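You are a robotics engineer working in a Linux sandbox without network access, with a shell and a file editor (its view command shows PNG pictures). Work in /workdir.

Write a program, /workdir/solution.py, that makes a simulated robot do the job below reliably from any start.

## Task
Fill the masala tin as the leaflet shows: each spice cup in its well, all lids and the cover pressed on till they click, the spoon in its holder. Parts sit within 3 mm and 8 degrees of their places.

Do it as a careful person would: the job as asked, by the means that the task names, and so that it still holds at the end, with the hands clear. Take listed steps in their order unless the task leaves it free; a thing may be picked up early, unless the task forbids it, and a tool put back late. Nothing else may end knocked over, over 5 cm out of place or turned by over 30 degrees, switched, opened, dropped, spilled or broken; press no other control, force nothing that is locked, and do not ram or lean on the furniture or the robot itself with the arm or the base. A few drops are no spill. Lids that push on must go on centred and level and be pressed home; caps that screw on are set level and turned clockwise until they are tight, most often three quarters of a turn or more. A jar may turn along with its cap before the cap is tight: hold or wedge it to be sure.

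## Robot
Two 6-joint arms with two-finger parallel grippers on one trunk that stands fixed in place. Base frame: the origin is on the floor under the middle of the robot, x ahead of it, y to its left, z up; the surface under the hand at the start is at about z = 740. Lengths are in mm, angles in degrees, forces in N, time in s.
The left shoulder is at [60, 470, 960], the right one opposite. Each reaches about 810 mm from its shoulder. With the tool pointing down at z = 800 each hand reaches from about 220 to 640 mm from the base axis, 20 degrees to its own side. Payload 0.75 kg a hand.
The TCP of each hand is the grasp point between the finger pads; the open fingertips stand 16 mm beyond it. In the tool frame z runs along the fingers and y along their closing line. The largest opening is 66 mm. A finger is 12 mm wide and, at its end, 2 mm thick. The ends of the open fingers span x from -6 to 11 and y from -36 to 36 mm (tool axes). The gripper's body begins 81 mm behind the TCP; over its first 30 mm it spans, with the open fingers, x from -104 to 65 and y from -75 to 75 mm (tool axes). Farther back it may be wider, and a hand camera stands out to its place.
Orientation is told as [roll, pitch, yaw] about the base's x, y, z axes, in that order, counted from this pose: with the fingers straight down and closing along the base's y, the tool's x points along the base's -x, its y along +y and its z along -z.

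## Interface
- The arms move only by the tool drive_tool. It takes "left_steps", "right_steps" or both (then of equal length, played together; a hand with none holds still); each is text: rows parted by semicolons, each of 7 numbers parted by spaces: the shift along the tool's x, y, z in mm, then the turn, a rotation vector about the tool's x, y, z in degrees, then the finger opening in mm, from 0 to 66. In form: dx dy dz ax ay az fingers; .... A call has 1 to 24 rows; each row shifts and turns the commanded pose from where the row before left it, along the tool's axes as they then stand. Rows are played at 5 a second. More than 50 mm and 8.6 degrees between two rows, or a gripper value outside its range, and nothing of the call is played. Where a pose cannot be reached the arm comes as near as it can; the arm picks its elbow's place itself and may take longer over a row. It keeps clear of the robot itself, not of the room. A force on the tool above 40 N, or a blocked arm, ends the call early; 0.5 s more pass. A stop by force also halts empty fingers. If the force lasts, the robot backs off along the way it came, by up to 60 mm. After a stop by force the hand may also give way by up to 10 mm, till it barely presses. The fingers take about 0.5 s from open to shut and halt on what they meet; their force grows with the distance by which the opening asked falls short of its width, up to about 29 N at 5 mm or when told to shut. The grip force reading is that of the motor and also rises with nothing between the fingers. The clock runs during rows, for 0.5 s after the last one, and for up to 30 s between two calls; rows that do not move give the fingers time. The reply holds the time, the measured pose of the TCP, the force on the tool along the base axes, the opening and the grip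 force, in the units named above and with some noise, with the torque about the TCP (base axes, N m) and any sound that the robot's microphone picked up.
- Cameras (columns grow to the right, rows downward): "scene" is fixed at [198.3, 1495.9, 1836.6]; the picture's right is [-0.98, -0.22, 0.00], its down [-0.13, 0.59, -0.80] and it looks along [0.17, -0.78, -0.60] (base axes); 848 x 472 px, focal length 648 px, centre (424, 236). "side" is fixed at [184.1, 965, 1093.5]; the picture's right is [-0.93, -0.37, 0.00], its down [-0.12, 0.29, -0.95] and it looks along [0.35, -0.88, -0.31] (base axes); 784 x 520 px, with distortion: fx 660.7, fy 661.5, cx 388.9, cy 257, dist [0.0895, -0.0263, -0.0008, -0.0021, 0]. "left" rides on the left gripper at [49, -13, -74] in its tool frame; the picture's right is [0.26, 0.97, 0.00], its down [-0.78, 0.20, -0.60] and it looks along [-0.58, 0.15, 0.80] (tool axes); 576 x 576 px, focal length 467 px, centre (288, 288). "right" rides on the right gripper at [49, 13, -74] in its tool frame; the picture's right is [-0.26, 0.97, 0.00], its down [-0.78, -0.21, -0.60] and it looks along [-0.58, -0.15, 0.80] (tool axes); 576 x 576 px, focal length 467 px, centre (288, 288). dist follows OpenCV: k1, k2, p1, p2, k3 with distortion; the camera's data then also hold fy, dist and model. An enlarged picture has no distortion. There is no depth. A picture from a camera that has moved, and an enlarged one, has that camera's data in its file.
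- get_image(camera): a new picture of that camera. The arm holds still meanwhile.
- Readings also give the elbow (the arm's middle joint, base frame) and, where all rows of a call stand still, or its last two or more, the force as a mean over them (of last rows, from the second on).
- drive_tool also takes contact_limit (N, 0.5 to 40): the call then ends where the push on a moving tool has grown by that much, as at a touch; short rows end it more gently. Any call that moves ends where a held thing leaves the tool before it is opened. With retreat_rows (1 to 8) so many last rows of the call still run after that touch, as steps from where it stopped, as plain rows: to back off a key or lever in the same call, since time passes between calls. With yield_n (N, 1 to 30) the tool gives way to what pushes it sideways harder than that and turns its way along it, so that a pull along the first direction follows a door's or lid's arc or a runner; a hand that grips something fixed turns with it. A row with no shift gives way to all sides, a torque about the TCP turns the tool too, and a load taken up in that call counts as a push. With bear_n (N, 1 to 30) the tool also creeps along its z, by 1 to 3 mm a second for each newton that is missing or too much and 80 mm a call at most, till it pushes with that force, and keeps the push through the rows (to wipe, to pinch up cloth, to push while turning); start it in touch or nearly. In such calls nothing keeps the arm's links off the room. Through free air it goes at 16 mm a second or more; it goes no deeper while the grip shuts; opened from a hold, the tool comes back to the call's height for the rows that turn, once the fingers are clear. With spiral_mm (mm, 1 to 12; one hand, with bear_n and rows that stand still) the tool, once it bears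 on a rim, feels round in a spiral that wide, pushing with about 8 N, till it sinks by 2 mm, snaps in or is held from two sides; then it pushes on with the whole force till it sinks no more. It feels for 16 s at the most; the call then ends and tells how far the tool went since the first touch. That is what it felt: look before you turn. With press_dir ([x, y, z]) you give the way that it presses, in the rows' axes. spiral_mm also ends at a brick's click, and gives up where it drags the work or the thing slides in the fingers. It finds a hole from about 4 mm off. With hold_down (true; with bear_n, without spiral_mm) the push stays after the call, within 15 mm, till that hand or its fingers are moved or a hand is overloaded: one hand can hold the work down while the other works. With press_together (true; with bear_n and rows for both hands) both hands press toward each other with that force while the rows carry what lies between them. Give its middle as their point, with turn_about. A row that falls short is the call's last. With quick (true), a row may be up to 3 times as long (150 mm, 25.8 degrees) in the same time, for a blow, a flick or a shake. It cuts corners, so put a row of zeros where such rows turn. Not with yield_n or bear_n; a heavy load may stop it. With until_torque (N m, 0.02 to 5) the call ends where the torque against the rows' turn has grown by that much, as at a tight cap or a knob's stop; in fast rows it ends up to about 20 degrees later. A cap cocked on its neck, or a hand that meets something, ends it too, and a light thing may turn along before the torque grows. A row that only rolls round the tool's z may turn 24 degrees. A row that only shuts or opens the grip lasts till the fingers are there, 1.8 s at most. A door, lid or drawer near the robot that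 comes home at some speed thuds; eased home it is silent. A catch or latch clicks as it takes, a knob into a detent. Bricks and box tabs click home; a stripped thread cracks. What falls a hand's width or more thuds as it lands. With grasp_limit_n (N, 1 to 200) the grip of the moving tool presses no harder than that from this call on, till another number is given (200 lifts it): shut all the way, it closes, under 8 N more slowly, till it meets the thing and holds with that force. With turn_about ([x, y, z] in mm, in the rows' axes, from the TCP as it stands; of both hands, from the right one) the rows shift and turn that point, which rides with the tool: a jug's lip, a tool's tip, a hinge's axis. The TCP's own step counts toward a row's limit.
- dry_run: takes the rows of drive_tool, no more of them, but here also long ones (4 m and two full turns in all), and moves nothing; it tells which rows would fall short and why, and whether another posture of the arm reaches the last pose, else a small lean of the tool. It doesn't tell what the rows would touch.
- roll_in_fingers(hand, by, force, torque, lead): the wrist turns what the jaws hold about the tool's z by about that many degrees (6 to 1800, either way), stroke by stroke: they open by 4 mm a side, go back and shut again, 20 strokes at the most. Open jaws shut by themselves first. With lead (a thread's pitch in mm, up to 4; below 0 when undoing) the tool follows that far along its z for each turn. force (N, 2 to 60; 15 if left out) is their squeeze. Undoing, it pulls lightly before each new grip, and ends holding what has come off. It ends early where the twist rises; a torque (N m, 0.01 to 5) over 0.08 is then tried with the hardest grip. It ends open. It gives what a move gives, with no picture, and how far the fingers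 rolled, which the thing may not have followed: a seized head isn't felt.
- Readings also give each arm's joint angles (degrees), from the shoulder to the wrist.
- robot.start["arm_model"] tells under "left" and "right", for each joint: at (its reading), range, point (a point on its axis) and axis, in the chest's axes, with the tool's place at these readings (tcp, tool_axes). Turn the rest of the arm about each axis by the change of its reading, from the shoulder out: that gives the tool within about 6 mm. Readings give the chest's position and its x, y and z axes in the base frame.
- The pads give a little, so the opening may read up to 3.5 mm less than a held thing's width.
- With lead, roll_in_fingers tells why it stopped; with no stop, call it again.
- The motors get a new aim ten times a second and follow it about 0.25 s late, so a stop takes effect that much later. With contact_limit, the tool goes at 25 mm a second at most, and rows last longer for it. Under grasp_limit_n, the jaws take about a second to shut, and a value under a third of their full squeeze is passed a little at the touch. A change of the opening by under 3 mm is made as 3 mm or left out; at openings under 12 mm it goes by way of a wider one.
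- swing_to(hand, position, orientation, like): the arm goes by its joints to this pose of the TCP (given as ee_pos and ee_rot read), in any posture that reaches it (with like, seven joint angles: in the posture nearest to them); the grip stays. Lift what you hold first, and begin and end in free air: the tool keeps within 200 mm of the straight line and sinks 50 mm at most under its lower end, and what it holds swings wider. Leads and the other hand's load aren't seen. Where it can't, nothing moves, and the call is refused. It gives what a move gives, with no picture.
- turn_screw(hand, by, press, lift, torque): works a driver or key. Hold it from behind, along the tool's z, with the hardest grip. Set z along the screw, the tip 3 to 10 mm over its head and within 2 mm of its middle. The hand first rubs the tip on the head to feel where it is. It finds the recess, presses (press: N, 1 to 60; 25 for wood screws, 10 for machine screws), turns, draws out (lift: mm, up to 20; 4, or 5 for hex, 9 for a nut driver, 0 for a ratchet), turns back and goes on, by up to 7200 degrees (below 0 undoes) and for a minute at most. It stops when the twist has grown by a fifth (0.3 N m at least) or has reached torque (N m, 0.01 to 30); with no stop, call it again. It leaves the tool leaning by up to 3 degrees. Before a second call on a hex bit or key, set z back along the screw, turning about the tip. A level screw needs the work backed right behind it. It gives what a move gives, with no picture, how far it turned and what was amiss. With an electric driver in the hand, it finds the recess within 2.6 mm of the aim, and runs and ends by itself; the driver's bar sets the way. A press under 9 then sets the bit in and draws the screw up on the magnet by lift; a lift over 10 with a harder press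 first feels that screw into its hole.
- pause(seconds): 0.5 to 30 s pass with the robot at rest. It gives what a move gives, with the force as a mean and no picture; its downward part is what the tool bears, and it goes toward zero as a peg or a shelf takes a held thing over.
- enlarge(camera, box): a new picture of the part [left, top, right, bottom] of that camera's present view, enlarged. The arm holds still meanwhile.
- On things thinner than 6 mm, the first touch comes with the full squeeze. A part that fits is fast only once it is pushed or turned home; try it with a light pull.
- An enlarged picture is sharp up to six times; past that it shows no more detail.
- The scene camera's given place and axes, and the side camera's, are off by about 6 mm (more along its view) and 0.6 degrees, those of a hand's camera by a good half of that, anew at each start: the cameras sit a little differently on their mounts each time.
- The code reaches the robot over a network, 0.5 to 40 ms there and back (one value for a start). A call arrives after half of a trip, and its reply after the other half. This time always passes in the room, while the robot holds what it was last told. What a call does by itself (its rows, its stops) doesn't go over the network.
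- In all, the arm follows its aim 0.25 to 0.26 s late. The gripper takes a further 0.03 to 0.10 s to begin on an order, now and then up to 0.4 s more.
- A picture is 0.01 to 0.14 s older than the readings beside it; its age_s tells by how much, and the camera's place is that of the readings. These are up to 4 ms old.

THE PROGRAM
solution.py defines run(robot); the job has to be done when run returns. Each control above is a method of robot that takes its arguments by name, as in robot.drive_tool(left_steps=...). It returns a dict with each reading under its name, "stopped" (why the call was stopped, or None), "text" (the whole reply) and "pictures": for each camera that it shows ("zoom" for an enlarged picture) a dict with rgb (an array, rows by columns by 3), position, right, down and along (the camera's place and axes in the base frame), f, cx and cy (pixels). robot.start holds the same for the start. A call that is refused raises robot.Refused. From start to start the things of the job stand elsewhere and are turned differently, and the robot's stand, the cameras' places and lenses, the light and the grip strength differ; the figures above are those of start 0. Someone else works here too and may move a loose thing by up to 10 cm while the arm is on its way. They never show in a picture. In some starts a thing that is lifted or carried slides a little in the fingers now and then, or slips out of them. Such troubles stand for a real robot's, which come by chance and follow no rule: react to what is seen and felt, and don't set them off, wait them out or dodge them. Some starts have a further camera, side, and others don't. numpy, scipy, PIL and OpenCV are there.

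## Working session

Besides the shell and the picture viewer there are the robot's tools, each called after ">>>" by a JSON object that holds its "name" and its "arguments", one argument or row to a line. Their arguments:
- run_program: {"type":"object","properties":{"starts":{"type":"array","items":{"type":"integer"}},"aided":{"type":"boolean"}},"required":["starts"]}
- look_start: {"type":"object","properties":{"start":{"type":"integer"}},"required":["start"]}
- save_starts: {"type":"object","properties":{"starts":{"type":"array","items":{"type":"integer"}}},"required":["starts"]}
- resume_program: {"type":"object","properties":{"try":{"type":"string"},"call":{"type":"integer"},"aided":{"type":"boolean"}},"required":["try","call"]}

Start 0 reads:
clock: 0.0
left_ee_pos: [403.5, 347.7, 1077.6]
left_ee_rot: [0.2, 0.8, 0.0]
left_wrist_force: [0.1, -0.9, 0.6]
left_torque: [0.01, 0.04, 0.02]
left_gripper_width: 66.0
left_gripper_force: 0.0
left_joint angles: [19.6, 1.7, 0.0, 84.6, 0.1, 94.6, 19.5]
left_elbow: [124.1, 447.1, 1257.8]
right_ee_pos: [346.6, -62.3, 1011.0]
right_ee_rot: [-0.8, 0.6, 0.4]
right_wrist_force: [0.4, -0.1, -0.4]
right_torque: [-0.01, -0.01, 0.03]
right_gripper_width: 66.0
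right_gripper_force: 0.1
right_joint angles: [54.9, 30.2, 0.0, 55.6, 0.0, 95.1, 54.4]
right_elbow: [177.0, -303.9, 1189.1]
chest position: [-0.0, -0.0, 960.0]
chest axes: [[1.0, 0.0004, 0.0], [-0.0004, 1.0, 0.0], [0.0, 0.0, 1.0]]
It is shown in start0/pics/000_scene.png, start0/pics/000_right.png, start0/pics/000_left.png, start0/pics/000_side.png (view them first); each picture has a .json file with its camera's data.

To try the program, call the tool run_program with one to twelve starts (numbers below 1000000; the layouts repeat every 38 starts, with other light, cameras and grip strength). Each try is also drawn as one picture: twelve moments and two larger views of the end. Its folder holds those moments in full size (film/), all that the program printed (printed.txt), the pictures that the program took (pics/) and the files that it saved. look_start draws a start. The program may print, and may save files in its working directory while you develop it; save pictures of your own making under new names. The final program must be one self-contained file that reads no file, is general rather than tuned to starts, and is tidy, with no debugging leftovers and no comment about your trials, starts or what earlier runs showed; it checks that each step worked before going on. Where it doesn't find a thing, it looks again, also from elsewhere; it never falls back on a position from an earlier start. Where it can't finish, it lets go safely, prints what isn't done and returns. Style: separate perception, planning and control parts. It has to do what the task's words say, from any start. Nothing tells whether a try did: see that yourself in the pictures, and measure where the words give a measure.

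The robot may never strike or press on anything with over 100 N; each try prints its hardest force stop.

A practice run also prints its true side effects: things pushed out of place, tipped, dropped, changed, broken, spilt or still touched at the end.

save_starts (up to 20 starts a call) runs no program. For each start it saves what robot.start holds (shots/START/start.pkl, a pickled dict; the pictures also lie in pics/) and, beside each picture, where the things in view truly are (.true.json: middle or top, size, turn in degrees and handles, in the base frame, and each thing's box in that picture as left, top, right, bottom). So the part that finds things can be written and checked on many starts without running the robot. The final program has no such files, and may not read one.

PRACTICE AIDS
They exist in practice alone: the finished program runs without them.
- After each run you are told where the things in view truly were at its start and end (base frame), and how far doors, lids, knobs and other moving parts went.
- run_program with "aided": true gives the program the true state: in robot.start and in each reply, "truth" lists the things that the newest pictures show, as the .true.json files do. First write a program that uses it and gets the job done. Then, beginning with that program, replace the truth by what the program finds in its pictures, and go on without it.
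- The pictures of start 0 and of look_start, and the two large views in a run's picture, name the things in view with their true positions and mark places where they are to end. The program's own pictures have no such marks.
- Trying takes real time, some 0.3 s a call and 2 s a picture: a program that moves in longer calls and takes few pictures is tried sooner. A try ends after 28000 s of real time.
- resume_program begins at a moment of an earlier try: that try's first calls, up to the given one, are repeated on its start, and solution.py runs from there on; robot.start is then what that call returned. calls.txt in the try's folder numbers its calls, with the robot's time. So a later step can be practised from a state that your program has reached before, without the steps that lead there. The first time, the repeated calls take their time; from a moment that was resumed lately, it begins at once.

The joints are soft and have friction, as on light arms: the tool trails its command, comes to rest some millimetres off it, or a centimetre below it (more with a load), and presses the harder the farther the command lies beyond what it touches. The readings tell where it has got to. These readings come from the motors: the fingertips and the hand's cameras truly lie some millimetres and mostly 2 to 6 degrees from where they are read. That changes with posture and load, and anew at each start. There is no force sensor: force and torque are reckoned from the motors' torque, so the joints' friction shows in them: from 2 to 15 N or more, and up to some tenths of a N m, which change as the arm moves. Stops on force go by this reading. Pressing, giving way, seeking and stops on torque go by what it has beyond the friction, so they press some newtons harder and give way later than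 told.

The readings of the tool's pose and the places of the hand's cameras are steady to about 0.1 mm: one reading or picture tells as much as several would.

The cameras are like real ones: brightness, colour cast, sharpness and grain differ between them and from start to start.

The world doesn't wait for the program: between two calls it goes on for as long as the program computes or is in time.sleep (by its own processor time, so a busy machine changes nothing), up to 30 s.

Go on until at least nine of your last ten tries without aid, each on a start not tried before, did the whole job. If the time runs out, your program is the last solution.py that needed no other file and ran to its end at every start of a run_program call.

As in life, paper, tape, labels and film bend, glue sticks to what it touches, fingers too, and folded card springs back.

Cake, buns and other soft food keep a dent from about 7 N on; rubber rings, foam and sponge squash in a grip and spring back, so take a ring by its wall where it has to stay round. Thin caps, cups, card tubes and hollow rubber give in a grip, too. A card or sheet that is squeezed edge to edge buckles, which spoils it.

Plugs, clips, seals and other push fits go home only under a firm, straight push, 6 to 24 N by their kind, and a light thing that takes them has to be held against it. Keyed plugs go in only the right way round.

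```bash
cd /workdir; ls -laR . | head -60; cat start0/pics/*.json; nproc; free -g; python3 -c "import cv2, numpy, scipy; print(cv2.__version__, numpy.__version__, scipy.__version__)"
```

```text
.:
total 16
drwxr-xr-x  4 agent agent 4096 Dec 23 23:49 .
drwxr-xr-x 22 root  root  4096 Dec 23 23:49 ..
drwxr-xr-x  2 agent agent 4096 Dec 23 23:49 pics
drwxr-xr-x  3 agent agent 4096 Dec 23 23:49 start0

./pics:
total 8
drwxr-xr-x 2 agent agent 4096 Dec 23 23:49 .
drwxr-xr-x 4 agent agent 4096 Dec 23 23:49 ..

./start0:
total 12
drwxr-xr-x 3 agent agent 4096 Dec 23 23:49 .
drwxr-xr-x 4 agent agent 4096 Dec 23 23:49 ..
drwxr-xr-x 2 agent agent 4096 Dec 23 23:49 pics

./start0/pics:
total 2052
drwxr-xr-x 2 agent agent   4096 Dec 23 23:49 .
drwxr-xr-x 3 agent agent   4096 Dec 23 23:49 ..
-rw-r--r-- 1 agent agent    196 Jan  1  1970 000_left.json
-rw-r--r-- 1 agent agent 493728 Jan  1  1970 000_left.png
-rw-r--r-- 1 agent agent    198 Jan  1  1970 000_right.json
-rw-r--r-- 1 agent agent 479732 Jan  1  1970 000_right.png
-rw-r--r-- 1 agent agent    198 Jan  1  1970 000_scene.json
-rw-r--r-- 1 agent agent 534584 Jan  1  1970 000_scene.png
-rw-r--r-- 1 agent agent    277 Jan  1  1970 000_side.json
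-rw-r--r-- 1 agent agent 560278 Jan  1  1970 000_side.png
{"position": [354.9, 335.8, 1153.4], "right": [-0.2556, 0.9668, 0.0077], "down": [0.7845, 0.2028, 0.5861], "along": [0.5651, 0.1558, -0.8103], "f": 466.6, "cx": 288.0, "cy": 288.0, "age_s": 0.038}{"position": [298.0, -48.4, 1085.5], "right": [0.2486, 0.9685, -0.0154], "down": [0.7832, -0.1915, 0.5915], "along": [0.5699, -0.1592, -0.8062], "f": 466.6, "cx": 288.0, "cy": 288.0, "age_s": 0.048}{"position": [198.3, 1495.9, 1836.6], "right": [-0.9758, -0.2184, 0.0], "down": [-0.1312, 0.5861, -0.7995], "along": [0.1747, -0.7802, -0.6006], "f": 648.4, "cx": 424.0, "cy": 236.0, "age_s": 0.109}{"position": [184.1, 965.0, 1093.5], "right": [-0.9299, -0.3678, 0.0], "down": [-0.1157, 0.2926, -0.9492], "along": [0.3491, -0.8827, -0.3147], "f": 660.7, "cx": 388.9, "cy": 257.0, "fy": 661.5, "dist": [0.0895, -0.0263, -0.0008, -0.0021, 0], "model": "radial", "age_s": 0.116}2
               total        used        free      shared  buff/cache   available
Mem:               3           0           3           0           0           3
Swap:              0           0           0
4.12.0 2.3.5 1.16.1
```

View /workdir/start0/pics/000_scene.png

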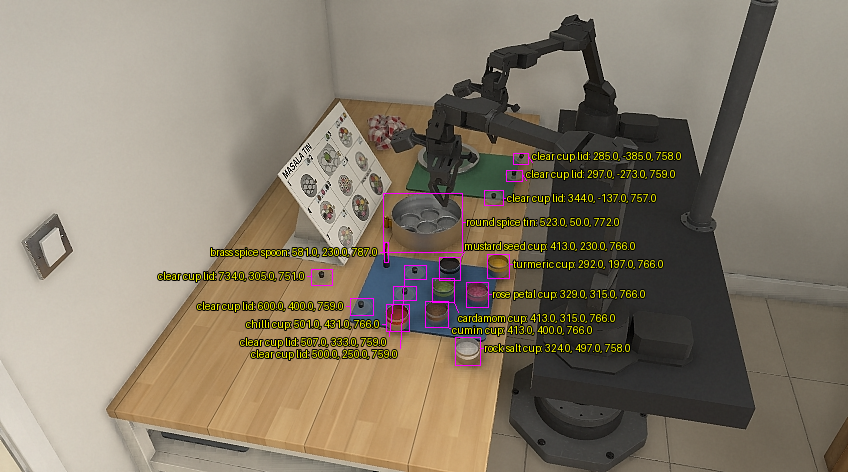

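View /workdir/start0/pics/000_right.png

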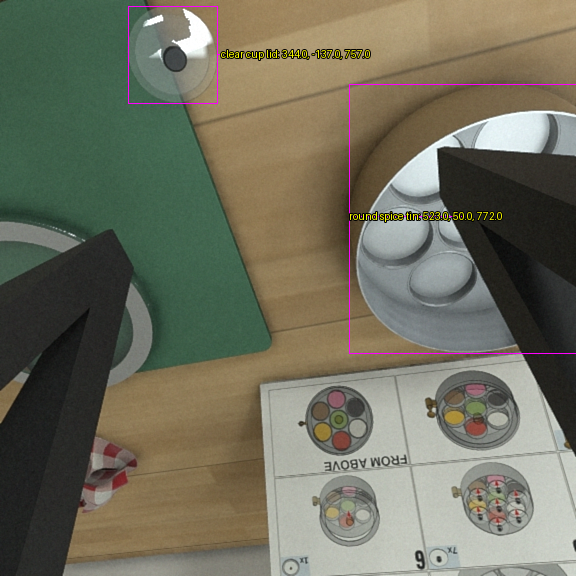

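View /workdir/start0/pics/000_left.png

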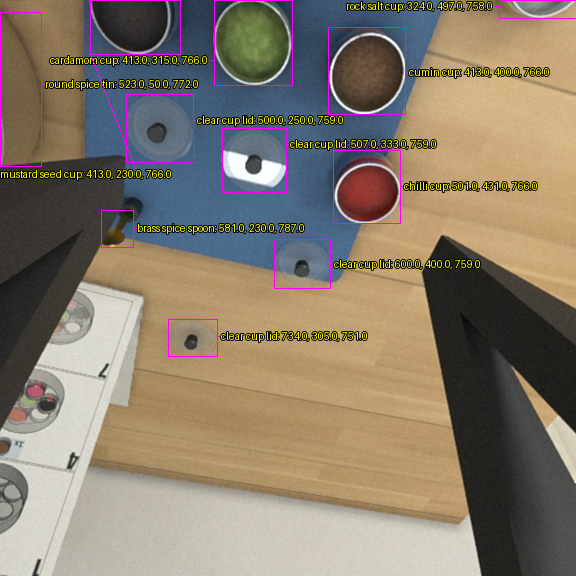

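View /workdir/start0/pics/000_side.png

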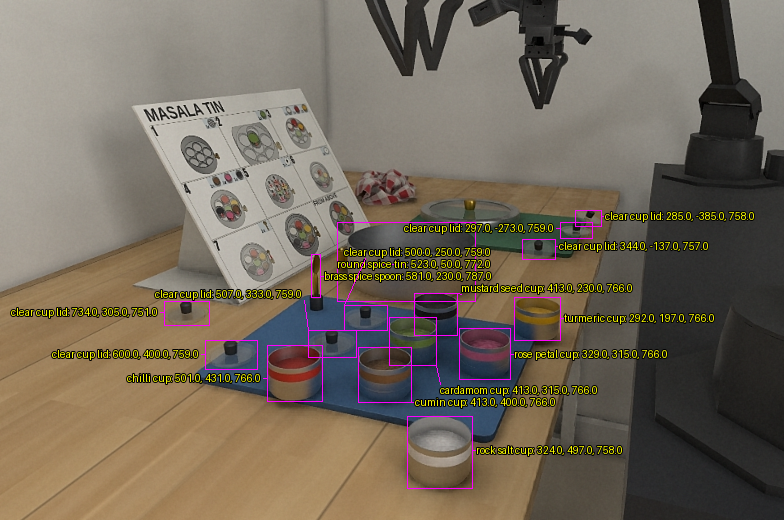

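>>> {"name": "save_starts", "arguments": {
  "starts": [0,1,2,3,4,5,6,7,8,9,10,11,12,13,14,15,16,17,18,19]
}}

```text
shots/0: start.pkl, pics/000_scene.true.json, pics/000_right.true.json, pics/000_left.true.json, pics/000_side.true.json
shots/1: start.pkl, pics/000_scene.true.json, pics/000_right.true.json, pics/000_left.true.json, pics/000_side.true.json
shots/2: start.pkl, pics/000_scene.true.json, pics/000_right.true.json, pics/000_left.true.json, pics/000_side.true.json
shots/3: start.pkl, pics/000_scene.true.json, pics/000_right.true.json, pics/000_left.true.json, pics/000_side.true.json
shots/4: start.pkl, pics/000_scene.true.json, pics/000_right.true.json, pics/000_left.true.json, pics/000_side.true.json
shots/5: start.pkl, pics/000_scene.true.json, pics/000_right.true.json, pics/000_left.true.json, pics/000_side.true.json
shots/6: start.pkl, pics/000_scene.true.json, pics/000_right.true.json, pics/000_left.true.json, pics/000_side.true.json
shots/7: start.pkl, pics/000_scene.true.json, pics/000_right.true.json, pics/000_left.true.json, pics/000_side.true.json
shots/8: start.pkl, pics/000_scene.true.json, pics/000_right.true.json, pics/000_left.true.json, pics/000_side.true.json
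shots/9: start.pkl, pics/000_scene.true.json, pics/000_right.true.json, pics/000_left.true.json, pics/000_side.true.json
shots/10: start.pkl, pics/000_scene.true.json, pics/000_right.true.json, pics/000_left.true.json, pics/000_side.true.json
shots/11: start.pkl, pics/000_scene.true.json, pics/000_right.true.json, pics/000_left.true.json, pics/000_side.true.json
shots/12: start.pkl, pics/000_scene.true.json, pics/000_right.true.json, pics/000_left.true.json, pics/000_side.true.json
shots/13: start.pkl, pics/000_scene.true.json, pics/000_right.true.json, pics/000_left.true.json, pics/000_side.true.json
shots/14: start.pkl, pics/000_scene.true.json, pics/000_right.true.json, pics/000_left.true.json, pics/000_side.true.json
shots/15: start.pkl, pics/000_scene.true.json, pics/000_right.true.json, pics/000_left.true.json, pics/000_side.true.json
shots/16: start.pkl, pics/000_scene.true.json, pics/000_right.true.json, pics/000_left.true.json, pics/000_side.true.json
shots/17: start.pkl, pics/000_scene.true.json, pics/000_right.true.json, pics/000_left.true.json, pics/000_side.true.json
shots/18: start.pkl, pics/000_scene.true.json, pics/000_right.true.json, pics/000_left.true.json, pics/000_side.true.json
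shots/19: start.pkl, pics/000_scene.true.json, pics/000_right.true.json, pics/000_left.true.json, pics/000_side.true.json
```

>>> {"name": "look_start", "arguments": {
  "start": 1
}}

```text
clock: 0.0
left_ee_pos: [370.5, 192.1, 1007.3]
left_ee_rot: [0.6, 0.7, -0.2]
left_wrist_force: [-0.3, -0.2, 0.5]
left_torque: [0.03, -0.02, -0.01]
left_gripper_width: 65.9
left_gripper_force: 0.0
left_joint angles: [41.8, 12.2, 0.0, 84.2, 0.0, 84.5, 41.6]
left_elbow: [151.0, 389.1, 1240.9]
right_ee_pos: [332.7, -115.9, 1005.5]
right_ee_rot: [-0.7, 0.6, 0.2]
right_wrist_force: [-0.7, 0.3, 0.5]
right_torque: [-0.02, -0.03, -0.02]
right_gripper_width: 65.9
right_gripper_force: 0.0
right_joint angles: [52.4, 18.3, 0.0, 75.6, 0.0, 87.0, 52.1]
right_elbow: [152.0, -350.0, 1226.1]
chest position: [0.0, 0.0, 960.0]
chest axes: [[1.0, 0.0, 0.0], [0.0, 1.0, 0.0], [0.0, 0.0, 1.0]]
pictures: runs/002_start1/pics/000_scene.png, runs/002_start1/pics/000_right.png, runs/002_start1/pics/000_left.png, runs/002_start1/pics/000_side.png
```

>>> {"name": "save_starts", "arguments": {
  "starts": [20,21,22,23,24,25,26,27,28,29,30,31,32,33,34,35,36,37,38,39]
}}

```text
shots/20: start.pkl, pics/000_scene.true.json, pics/000_right.true.json, pics/000_left.true.json, pics/000_side.true.json
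shots/21: start.pkl, pics/000_scene.true.json, pics/000_right.true.json, pics/000_left.true.json, pics/000_side.true.json
shots/22: start.pkl, pics/000_scene.true.json, pics/000_right.true.json, pics/000_left.true.json, pics/000_side.true.json
shots/23: start.pkl, pics/000_scene.true.json, pics/000_right.true.json, pics/000_left.true.json, pics/000_side.true.json
shots/24: start.pkl, pics/000_scene.true.json, pics/000_right.true.json, pics/000_left.true.json, pics/000_side.true.json
shots/25: start.pkl, pics/000_scene.true.json, pics/000_right.true.json, pics/000_left.true.json, pics/000_side.true.json
shots/26: start.pkl, pics/000_scene.true.json, pics/000_right.true.json, pics/000_left.true.json, pics/000_side.true.json
shots/27: start.pkl, pics/000_scene.true.json, pics/000_right.true.json, pics/000_left.true.json, pics/000_side.true.json
shots/28: start.pkl, pics/000_scene.true.json, pics/000_right.true.json, pics/000_left.true.json, pics/000_side.true.json
shots/29: start.pkl, pics/000_scene.true.json, pics/000_right.true.json, pics/000_left.true.json, pics/000_side.true.json
shots/30: start.pkl, pics/000_scene.true.json, pics/000_right.true.json, pics/000_left.true.json, pics/000_side.true.json
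shots/31: start.pkl, pics/000_scene.true.json, pics/000_right.true.json, pics/000_left.true.json, pics/000_side.true.json
shots/32: start.pkl, pics/000_scene.true.json, pics/000_right.true.json, pics/000_left.true.json, pics/000_side.true.json
shots/33: start.pkl, pics/000_scene.true.json, pics/000_right.true.json, pics/000_left.true.json, pics/000_side.true.json
shots/34: start.pkl, pics/000_scene.true.json, pics/000_right.true.json, pics/000_left.true.json, pics/000_side.true.json
shots/35: start.pkl, pics/000_scene.true.json, pics/000_right.true.json, pics/000_left.true.json, pics/000_side.true.json
shots/36: start.pkl, pics/000_scene.true.json, pics/000_right.true.json, pics/000_left.true.json, pics/000_side.true.json
shots/37: start.pkl, pics/000_scene.true.json, pics/000_right.true.json, pics/000_left.true.json, pics/000_side.true.json
shots/38: start.pkl, pics/000_scene.true.json, pics/000_right.true.json, pics/000_left.true.json, pics/000_side.true.json
shots/39: start.pkl, pics/000_scene.true.json, pics/000_right.true.json, pics/000_left.true.json, pics/000_side.true.json
```

```bash
cd /workdir; ls shots/0 shots/0/pics; python3 -c "
import json,pickle
d=json.load(open('shots/0/pics/000_scene.true.json'))
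print(type(d))
for t in (d if isinstance(d,list) else d.items()): print(t)
s=pickle.load(open('shots/0/start.pkl','rb'))
for k,v in s.items():
    if k!='pictures': print(k,v)
for k,v in s['pictures'].items(): print(k,{a:(b if a!='rgb' else b.shape) for a,b in v.items()})
"
```

```text
shots/0:
pics
start.pkl

shots/0/pics:
000_left.json
000_left.png
000_left.true.json
000_right.json
000_right.png
000_right.true.json
000_scene.json
000_scene.png
000_scene.true.json
000_side.json
000_side.png
000_side.true.json
<class 'dict'>
('time_s', 0.0)
('things', [{'name': 'round spice tin', 'centre': [523.0, 50.0, 772.0], 'size': [222.0, 196.0, 64.0], 'yaw': 3.0, 'tilt': 0, 'foot_top_z': [740.0, 804.0], 'box': [383, 193, 462, 252]}, {'name': 'cardamom cup', 'centre': [413.0, 315.0, 766.0], 'size': [54.0, 54.0, 36.0], 'yaw': -90.0, 'tilt': 0, 'foot_top_z': [748.0, 784.0], 'box': [432, 278, 454, 302]}, {'name': 'turmeric cup', 'centre': [292.0, 197.0, 766.0], 'size': [54.0, 54.0, 36.0], 'yaw': -93.0, 'tilt': 0, 'foot_top_z': [748.0, 784.0], 'box': [487, 254, 509, 278]}, {'name': 'chilli cup', 'centre': [501.0, 431.0, 766.0], 'size': [54.0, 54.0, 36.0], 'yaw': 91.0, 'tilt': 0, 'foot_top_z': [748.0, 784.0], 'box': [386, 304, 409, 331]}, {'name': 'rock salt cup', 'centre': [324.0, 497.0, 758.0], 'size': [54.0, 54.0, 36.0], 'yaw': -1.0, 'tilt': 0, 'foot_top_z': [740.0, 776.0], 'box': [455, 337, 480, 365]}, {'name': 'mustard seed cup', 'centre': [413.0, 230.0, 766.0], 'size': [54.0, 54.0, 36.0], 'yaw': -90.0, 'tilt': 0, 'foot_top_z': [748.0, 784.0], 'box': [439, 257, 460, 280]}, {'name': 'rose petal cup', 'centre': [329.0, 315.0, 766.0], 'size': [54.0, 54.0, 36.0], 'yaw': -90.0, 'tilt': 0, 'foot_top_z': [748.0, 784.0], 'box': [466, 282, 488, 307]}, {'name': 'cumin cup', 'centre': [413.0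, 400.0, 766.0], 'size': [54.0, 54.0, 36.0], 'yaw': -90.0, 'tilt': 0, 'foot_top_z': [748.0, 784.0], 'box': [425, 301, 448, 327]}, {'name': 'brass spice spoon', 'centre': [581.0, 230.0, 787.0], 'size': [21.0, 7.0, 77.0], 'yaw': -90.0, 'tilt': 0, 'foot_top_z': [748.0, 825.0], 'box': [384, 242, 388, 262]}, {'name': 'clear cup lid', 'centre': [507.0, 333.0, 759.0], 'size': [56.0, 56.0, 22.0], 'yaw': -145.0, 'tilt': 0, 'foot_top_z': [748.0, 770.0], 'box': [393, 286, 416, 300]}, {'name': 'clear cup lid', 'centre': [500.0, 250.0, 759.0], 'size': [56.0, 56.0, 22.0], 'yaw': -97.0, 'tilt': 0, 'foot_top_z': [748.0, 770.0], 'box': [404, 265, 426, 279]}, {'name': 'clear cup lid', 'centre': [600.0, 400.0, 759.0], 'size': [56.0, 56.0, 22.0], 'yaw': -30.0, 'tilt': 0, 'foot_top_z': [748.0, 770.0], 'box': [350, 298, 373, 315]}, {'name': 'clear cup lid', 'centre': [734.0, 305.0, 751.0], 'size': [56.0, 56.0, 22.0], 'yaw': -92.0, 'tilt': 0, 'foot_top_z': [740.0, 762.0], 'box': [311, 269, 332, 285]}, {'name': 'clear cup lid', 'centre': [344.0, -137.0, 757.0], 'size': [56.0, 56.0, 22.0], 'yaw': -158.0, 'tilt': 17, 'foot_top_z': [735.0, 778.0], 'box': [484, 190, 503, 205]}, {'name': 'clear cup lid', 'centre': [297.0, -273.0, 759.0], 'size': [56.0, 56.0, 22.0], 'yaw': 11.0, 'tilt': 0, 'foot_top_z': [748.0, 770.0], 'box': [506, 170, 522, 181]}, {'name': 'clear cup lid', 'centre': [285.0, -385.0, 758.0], 'size': [56.0, 56.0, 22.0], 'yaw': -120.0, 'tilt': 21, 'foot_top_z': [734.0, 782.0], 'box': [513, 153, 528, 164]}])
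stopped None
text clock: 0.0
left_ee_pos: [403.5, 347.7, 1077.6]
left_ee_rot: [0.2, 0.8, 0.0]
left_wrist_force: [0.1, -0.9, 0.6]
left_torque: [0.01, 0.04, 0.02]
left_gripper_width: 66.0
left_gripper_force: 0.0
left_joint angles: [19.6, 1.7, 0.0, 84.6, 0.1, 94.6, 19.5]
left_elbow: [124.1, 447.1, 1257.8]
right_ee_pos: [346.6, -62.3, 1011.0]
right_ee_rot: [-0.8, 0.6, 0.4]
right_wrist_force: [0.4, -0.1, -0.4]
right_torque: [-0.01, -0.01, 0.03]
right_gripper_width: 66.0
right_gripper_force: 0.1
right_joint angles: [54.9, 30.2, 0.0, 55.6, 0.0, 95.1, 54.4]
right_elbow: [177.0, -303.9, 1189.1]
chest position: [-0.0, -0.0, 960.0]
chest axes: [[1.0, 0.0004, 0.0], [-0.0004, 1.0, 0.0], [0.0, 0.0, 1.0]]
clock 0.0
left_ee_pos [403.5, 347.7, 1077.6]
left_ee_rot [0.2, 0.8, 0.0]
left_wrist_force [0.1, -0.9, 0.6]
left_torque [0.01, 0.04, 0.02]
left_gripper_width 66.0
left_gripper_force 0.0
left_joint angles [19.6, 1.7, 0.0, 84.6, 0.1, 94.6, 19.5]
left_elbow [124.1, 447.1, 1257.8]
right_ee_pos [346.6, -62.3, 1011.0]
right_ee_rot [-0.8, 0.6, 0.4]
right_wrist_force [0.4, -0.1, -0.4]
right_torque [-0.01, -0.01, 0.03]
right_gripper_width 66.0
right_gripper_force 0.1
right_joint angles [54.9, 30.2, 0.0, 55.6, 0.0, 95.1, 54.4]
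right_elbow [177.0, -303.9, 1189.1]
chest position [-0.0, -0.0, 960.0]
chest axes [[1.0, 0.0004, 0.0], [-0.0004, 1.0, 0.0], [0.0, 0.0, 1.0]]
arm_model {'left': {'at': [19.6, 1.7, 0.0, 84.61, 0.07, 94.58, 19.5], 'range': [[-175.0, 175.0], [-104.0, 70.0], [0.0, 0.0], [2.0, 178.0], [-175.0, 175.0], [-105.0, 126.0], [-175.0, 175.0]], 'point': [[60.0, 470.0, -48.0], [60.0, 470.0, 0.0], [60.0, 470.0, 0.0], [124.4, 447.0, 298.1], [312.5, 380.1, 311.0], [406.5, 346.6, 317.4], [404.9, 347.0, 212.7]], 'axis': [[0.0, 0.0, -1.0], [0.3355, 0.942, 0.0], [0.0, 0.0, 0.0], [0.3355, 0.942, 0.0], [-0.9401, 0.3348, -0.0644], [0.3356, 0.942, -0.0013], [0.015, -0.004, 0.9999]], 'slides': [False, False, False, False, False, False, False], 'tcp': [403.5, 347.4, 117.7], 'tool_axes': [[-0.9999, 0.0011, 0.0142], [0.0012, 1.0, 0.004], [-0.0142, 0.004, -0.9999]]}, 'right': {'at': [54.89, 30.23, 0.0, 55.64, 0.04, 95.12, 54.44], 'range': [[-175.0, 175.0], [-104.0, 70.0], [0.0, 0.0], [2.0, 178.0], [-175.0, 175.0], [-105.0, 126.0], [-175.0, 175.0]], 'point': [[60.0, -470.0, -48.1], [60.0, -470.0, 0.0], [60.0, -470.0, 0.0], [176.5, -304.4, 229.2], [291.2, -141.2, 243.6], [348.5, -59.6, 250.9], [347.5, -61.0, 146.1]], 'axis': [[0.0, 0.0, 1.0], [-0.8181, 0.5751, 0.0], [0.0, 0.0, 0.0], [-0.8181, 0.5751, 0.0], [0.5736, 0.8159, 0.0721], [-0.8181, 0.5751, 0.0006], [-0.0104, -0.0137, -0.9999]], 'slides': [False, False, False, False, False, False, False], 'tcp': [346.5, -62.3, 51.1], 'tool_axes': [[-0.9999, -0.0071, 0.0097], [-0.0072, 0.9999, -0.0136], [-0.0096, -0.0137, -0.9999]]}}
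scene {'position': array([ 198.3, 1495.9, 1836.6]), 'right': array([-0.9758, -0.2184,  0.    ]), 'down': array([-0.1312,  0.5861, -0.7995]), 'along': array([ 0.1747, -0.7802, -0.6006]), 'f': 648.4, 'cx': 424.0, 'cy': 236.0, 'age_s': 0.109, 'rgb': (472, 848, 3)}
right {'position': array([ 298. ,  -48.4, 1085.5]), 'right': array([ 0.2486,  0.9685, -0.0154]), 'down': array([ 0.7832, -0.1915,  0.5915]), 'along': array([ 0.5699, -0.1592, -0.8062]), 'f': 466.6, 'cx': 288.0, 'cy': 288.0, 'age_s': 0.048, 'rgb': (576, 576, 3)}
left {'position': array([ 354.9,  335.8, 1153.4]), 'right': array([-0.2556,  0.9668,  0.0077]), 'down': array([0.7845, 0.2028, 0.5861]), 'along': array([ 0.5651,  0.1558, -0.8103]), 'f': 466.6, 'cx': 288.0, 'cy': 288.0, 'age_s': 0.038, 'rgb': (576, 576, 3)}
side {'position': array([ 184.1,  965. , 1093.5]), 'right': array([-0.9299, -0.3678,  0.    ]), 'down': array([-0.1157,  0.2926, -0.9492]), 'along': array([ 0.3491, -0.8827, -0.3147]), 'f': 660.7, 'cx': 388.9, 'cy': 257.0, 'fy': 661.5, 'dist': array([ 0.0895, -0.0263, -0.0008, -0.0021,  0.    ]), 'model': 'radial', 'age_s': 0.116, 'rgb': (520, 784, 3)}
```

View /workdir/runs/002_start1/pics/000_scene.png

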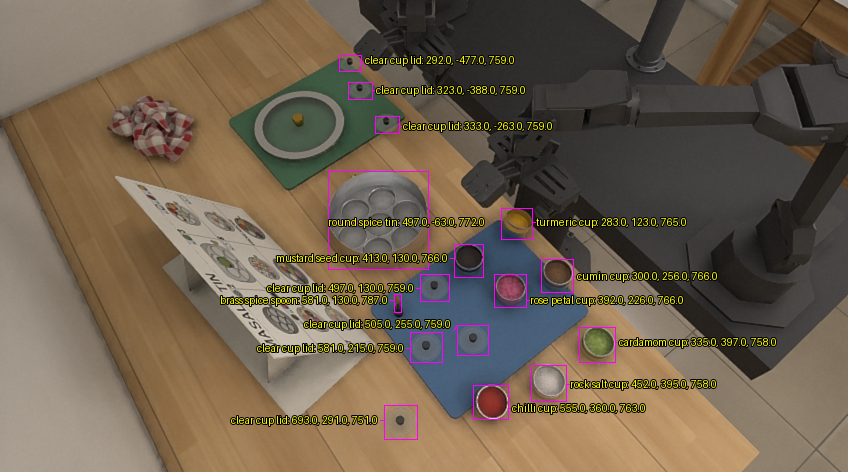

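```bash
cd /workdir; mkdir -p dev/v; cat > dev/lib.py <<'E'
import json,pickle,numpy as np,cv2
def load(s): return pickle.load(open(f'/workdir/shots/{s}/start.pkl','rb'))
def truth(s):
    out=[]
    import os
    for c in ['scene','side','left','right']:
        p=f'/workdir/shots/{s}/pics/000_{c}.true.json'
        if not os.path.exists(p): continue
        for t in json.load(open(p))['things']:
            if not any(o['name']==t['name'] and o.get('centre')==t.get('centre') for o in out): out.append(t)
    return out
def save(name,rgb): cv2.imwrite('/workdir/dev/v/'+name,rgb[...,::-1] if rgb.ndim==3 else rgb)
def montage(ims,cols,size=None):
    if size: ims=[cv2.resize(i,size,interpolation=cv2.INTER_AREA) for i in ims]
    while len(ims)%cols: ims.append(np.zeros_like(ims[0]))
    return np.vstack([np.hstack(ims[i:i+cols]) for i in range(0,len(ims),cols)])
E
cd dev; python3 -c "
from lib import *
for s in range(40):
    st=load(s); T=truth(s)
    print(s,list(st['pictures']),st['pictures']['scene']['position'],st['pictures']['scene']['f'],st['pictures']['scene']['rgb'].shape,st['pictures'].get('side',{}).get('position'),st['pictures']['left']['f'],st['pictures']['left']['rgb'].shape,st['chest position'],len(T),[(t['centre'],t['yaw'],t['size']) for t in T if 'tin' in t['name']])
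for k in range(3):
    ims=[]
    for s in range(k*12+2,k*12+14):
        im=load(s)['pictures']['scene']['rgb'].copy(); cv2.putText(im,str(s),(10,40),0,1.3,(255,255,0),2); ims.append(im)
    save(f'm{k}.png',montage(ims,3,(636,354)))
"
```

```text
0 ['scene', 'right', 'left', 'side'] [ 198.3 1495.9 1836.6] 648.4 (472, 848, 3) [ 184.1  965.  1093.5] 466.6 (576, 576, 3) [-0.0, -0.0, 960.0] 16 [([523.0, 50.0, 772.0], 3.0, [222.0, 196.0, 64.0])]
1 ['scene', 'right', 'left', 'side'] [ 773.6  471.6 1701.4] 542.8 (472, 848, 3) [  29.2  783.2 1165.3] 466.6 (576, 576, 3) [0.0, 0.0, 960.0] 16 [([497.0, -63.0, 772.0], -99.0, [222.0, 196.0, 64.0])]
2 ['scene', 'right', 'left', 'side'] [ -68.5  816.7 1889. ] 648.4 (472, 848, 3) [  12.8  887.8 1196.6] 466.6 (576, 576, 3) [-0.2, 0.1, 960.0] 16 [([493.0, 21.0, 772.0], -79.0, [222.0, 196.0, 64.0])]
3 ['scene', 'right', 'left', 'side'] [ 708.7  790.9 1599.6] 537.8 (472, 848, 3) [ -38.3  898.2 1215.2] 466.6 (576, 576, 3) [0.1, 0.0, 960.0] 16 [([502.0, 99.0, 772.0], -174.0, [222.0, 196.0, 64.0])]
4 ['scene', 'right', 'left', 'side'] [ 293.4  908.  1416.8] 508.1 (472, 848, 3) [-657.3 1777.7 1773.6] 466.6 (576, 576, 3) [0.1, 0.1, 960.0] 16 [([572.0, 44.0, 772.0], -88.0, [222.0, 196.0, 64.0])]
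5 ['scene', 'right', 'left', 'side'] [ 609.2  692.  1595. ] 505.2 (472, 848, 3) [-494.7 1341.6 1316.4] 466.6 (576, 576, 3) [0.1, -0.0, 959.9] 16 [([488.0, -26.0, 772.0], 28.0, [222.0, 196.0, 64.0])]
6 ['scene', 'right', 'left', 'side'] [-894.3 1322.7 2243.8] 648.4 (472, 848, 3) [ 673.7  992.  1077.6] 466.6 (576, 576, 3) [-0.1, 0.1, 960.0] 16 [([449.0, 0.0, 772.0], -84.0, [222.0, 196.0, 64.0])]
7 ['scene', 'right', 'left', 'side'] [ -42.9  931.8 2315.8] 648.4 (472, 848, 3) [ 179.5  929.1 1222.9] 466.6 (576, 576, 3) [-0.0, 0.2, 960.1] 16 [([416.0, 67.0, 772.0], -178.0, [222.0, 196.0, 64.0])]
8 ['scene', 'right', 'left', 'side'] [  25.9  749.  1963.1] 648.4 (472, 848, 3) [ 123.3  836.4 1303.5] 466.6 (576, 576, 3) [-0.1, 0.1, 959.9] 16 [([547.0, -105.0, 772.0], -179.0, [222.0, 196.0, 64.0])]
9 ['scene', 'right', 'left', 'side'] [ 832.7  757.4 1535.4] 532.8 (472, 848, 3) [-264.3 1071.3 1364.1] 466.6 (576, 576, 3) [0.0, 0.1, 959.9] 16 [([480.0, -11.0, 772.0], 172.0, [222.0, 196.0, 64.0])]
10 ['scene', 'right', 'left', 'side'] [ -16.6  963.3 1752.2] 648.4 (472, 848, 3) [-712.1 2337.1 2075.1] 466.6 (576, 576, 3) [0.1, 0.1, 959.9] 16 [([514.0, 26.0, 772.0], 104.0, [222.0, 196.0, 64.0]), ([519.0, -342.0, 765.0], 49.0, [204.0, 204.0, 34.0])]
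11 ['scene', 'right', 'left', 'side'] [ 776.1  733.2 1426.1] 517.1 (472, 848, 3) [  85.1  806.2 1238.9] 466.6 (576, 576, 3) [0.0, 0.1, 960.0] 16 [([445.0, -102.0, 772.0], -17.0, [222.0, 196.0, 64.0])]
12 ['scene', 'right', 'left', 'side'] [ 835.3  644.6 1536.6] 565.4 (472, 848, 3) [ 273.1  908.4 1108.2] 466.6 (576, 576, 3) [0.0, 0.1, 960.0] 16 [([471.0, -85.0, 772.0], -91.0, [222.0, 196.0, 64.0])]
13 ['scene', 'right', 'left', 'side'] [ 641.   846.2 1444.2] 470.5 (472, 848, 3) [  12.1  899.7 1114.1] 466.6 (576, 576, 3) [0.1, 0.1, 959.9] 16 [([471.0, -1.0, 772.0], -89.0, [222.0, 196.0, 64.0])]
14 ['scene', 'right', 'left', 'side'] [ 262.8  701.4 1643.2] 479.4 (472, 848, 3) [ 161.1 1272.9 1359.6] 466.6 (576, 576, 3) [0.0, -0.2, 960.1] 16 [([497.0, 34.0, 772.0], -83.0, [222.0, 196.0, 64.0])]
15 ['scene', 'right', 'left', 'side'] [ 266.1  812.6 1502.1] 476.8 (472, 848, 3) [-203.  1516.4 1523.2] 466.6 (576, 576, 3) [0.0, -0.0, 960.0] 16 [([522.0, -14.0, 772.0], 6.0, [222.0, 196.0, 64.0])]
16 ['scene', 'right', 'left', 'side'] [ 769.  -550.  1692.1] 433.4 (472, 848, 3) [ 274.4  943.3 1287.3] 466.6 (576, 576, 3) [0.0, 0.1, 960.0] 16 [([527.0, 0.0, 772.0], -101.0, [222.0, 196.0, 64.0])]
17 ['scene', 'right', 'left', 'side'] [  63.2  847.3 1843.7] 648.4 (472, 848, 3) [ 364.2  897.5 1136.4] 466.6 (576, 576, 3) [0.1, 0.2, 960.1] 16 [([455.0, -84.0, 772.0], -106.0, [222.0, 196.0, 64.0])]
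18 ['scene', 'right', 'left', 'side'] [ 820.9  489.8 1707.5] 605.6 (472, 848, 3) [  78.1  876.4 1076.1] 466.6 (576, 576, 3) [-0.2, 0.2, 960.0] 16 [([486.0, -24.0, 772.0], -85.0, [222.0, 196.0, 64.0])]
19 ['scene', 'right', 'left', 'side'] [ 226.6  655.2 1687.2] 463.1 (472, 848, 3) [  31.   922.1 1155.5] 466.6 (576, 576, 3) [-0.1, 0.1, 960.2] 16 [([463.0, 22.0, 772.0], -161.0, [222.0, 196.0, 64.0])]
20 ['scene', 'right', 'left', 'side'] [ 896.  1058.7 1655. ] 648.4 (472, 848, 3) [ 161.2  938.1 1218.4] 466.6 (576, 576, 3) [0.0, 0.1, 960.0] 16 [([515.0, -6.0, 772.0], -7.0, [222.0, 196.0, 64.0])]
21 ['scene', 'right', 'left', 'side'] [-133.  -711.6 1953.4] 600.3 (472, 848, 3) [ 215.4  865.7 1144.3] 466.6 (576, 576, 3) [0.1, -0.1, 960.1] 16 [([521.0, -118.0, 772.0], 5.0, [222.0, 196.0, 64.0])]
22 ['scene', 'right', 'left', 'side'] [-148.6 1148.  2094.2] 648.4 (472, 848, 3) [ 316.   971.6 1154.6] 466.6 (576, 576, 3) [-0.0, -0.0, 960.1] 16 [([433.0, 16.0, 772.0], 93.0, [222.0, 196.0, 64.0])]
23 ['scene', 'right', 'left', 'side'] [ 879.2 1064.1 1681.7] 648.4 (472, 848, 3) [ -11.3  851.8 1209.9] 466.6 (576, 576, 3) [0.0, 0.2, 960.2] 16 [([467.0, -7.0, 772.0], -169.0, [222.0, 196.0, 64.0])]
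24 ['scene', 'right', 'left', 'side'] [ 822.6 -562.3 1700.5] 466.8 (472, 848, 3) [ 219.  -113.4 1869.5] 466.6 (576, 576, 3) [0.2, -0.0, 960.0] 16 [([501.0, -150.0, 772.0], -175.0, [222.0, 196.0, 64.0])]
25 ['scene', 'right', 'left', 'side'] [ 150.6  728.2 1426.1] 506.3 (472, 848, 3) [-464.6 1221.4 1584.9] 466.6 (576, 576, 3) [-0.1, 0.2, 960.0] 16 [([590.0, -47.0, 772.0], 89.0, [222.0, 196.0, 64.0])]
26 ['scene', 'right', 'left', 'side'] [ 914.9  548.4 1588.5] 586.5 (472, 848, 3) [  53.7  906.  1266.5] 466.6 (576, 576, 3) [-0.1, -0.1, 959.9] 16 [([480.0, -8.0, 772.0], 11.0, [222.0, 196.0, 64.0])]
27 ['scene', 'right', 'left', 'side'] [ 845.5 1051.  1726.2] 648.4 (472, 848, 3) [-366.7 1382.5 1633.5] 466.6 (576, 576, 3) [-0.1, -0.1, 959.8] 16 [([469.0, 38.0, 772.0], -93.0, [222.0, 196.0, 64.0])]
28 ['scene', 'right', 'left', 'side'] [ 191.2 -431.7 1704.5] 432.7 (472, 848, 3) [ 142.4 1303.8 1331.3] 466.6 (576, 576, 3) [0.0, -0.1, 960.1] 16 [([581.0, 62.0, 772.0], -95.0, [222.0, 196.0, 64.0])]
29 ['scene', 'right', 'left', 'side'] [ 456.8 -632.3 1707.6] 395.9 (472, 848, 3) [  15.3  858.2 1202. ] 466.6 (576, 576, 3) [0.1, 0.0, 960.1] 16 [([478.0, -36.0, 772.0], -4.0, [222.0, 196.0, 64.0])]
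30 ['scene', 'right', 'left', 'side'] [-170.4 1013.4 2226.5] 648.4 (472, 848, 3) [ 128.7  919.8 1215. ] 466.6 (576, 576, 3) [0.1, -0.1, 960.0] 16 [([530.0, -3.0, 772.0], -97.0, [222.0, 196.0, 64.0])]
31 ['scene', 'right', 'left', 'side'] [ 155.4 -530.9 1726.7] 447.4 (472, 848, 3) [-442.6 1403.8 1496.6] 466.6 (576, 576, 3) [0.1, 0.1, 960.0] 16 [([526.0, 19.0, 772.0], -82.0, [222.0, 196.0, 64.0])]
32 ['scene', 'right', 'left', 'side'] [ 583.8  719.3 1526.7] 507.3 (472, 848, 3) [-445.2 1853.7 1649. ] 466.6 (576, 576, 3) [0.0, -0.2, 960.0] 16 [([471.0, -91.0, 772.0], -97.0, [222.0, 196.0, 64.0])]
33 ['scene', 'right', 'left', 'side'] [ 816.8  735.9 1543.4] 525.9 (472, 848, 3) [ 139.5 1006.2 1199.5] 466.6 (576, 576, 3) [0.1, 0.1, 960.2] 16 [([505.0, 11.0, 772.0], -85.0, [222.0, 196.0, 64.0])]
34 ['scene', 'right', 'left', 'side'] [-649.4 1579.1 2111.7] 648.4 (472, 848, 3) [  40.8  884.6 1212.3] 466.6 (576, 576, 3) [0.1, 0.0, 960.2] 16 [([515.0, 6.0, 772.0], -170.0, [222.0, 196.0, 64.0])]
35 ['scene', 'right', 'left', 'side'] [ 227.   680.5 1692.8] 452.9 (472, 848, 3) [ 160.6  992.8 1138.5] 466.6 (576, 576, 3) [0.0, -0.0, 960.0] 16 [([496.0, 3.0, 772.0], -97.0, [222.0, 196.0, 64.0])]
36 ['scene', 'right', 'left', 'side'] [ 848.   688.4 1574.7] 551.0 (472, 848, 3) [  36.4  944.5 1217.7] 466.6 (576, 576, 3) [0.2, 0.1, 959.7] 16 [([484.0, 10.0, 772.0], -89.0, [222.0, 196.0, 64.0])]
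37 ['scene', 'right', 'left', 'side'] [  88.9  933.4 1871.2] 648.4 (472, 848, 3) [ 206.3  964.3 1202.2] 466.6 (576, 576, 3) [0.0, -0.1, 959.9] 16 [([445.0, 4.0, 772.0], -172.0, [222.0, 196.0, 64.0])]
38 ['scene', 'right', 'left', 'side'] [-264.1 1180.4 2003. ] 648.4 (472, 848, 3) [   4.3  819.3 1291.1] 466.6 (576, 576, 3) [-0.0, 0.2, 960.0] 16 [([523.0, 49.0, 772.0], 3.0, [222.0, 196.0, 64.0])]
39 ['scene', 'right', 'left', 'side'] [ 246.1 -711.3 1592.4] 413.4 (472, 848, 3) [ 168.   791.5 1315.7] 466.6 (576, 576, 3) [0.0, -0.1, 960.0] 16 [([497.0, -63.0, 772.0], -99.0, [222.0, 196.0, 64.0])]
```

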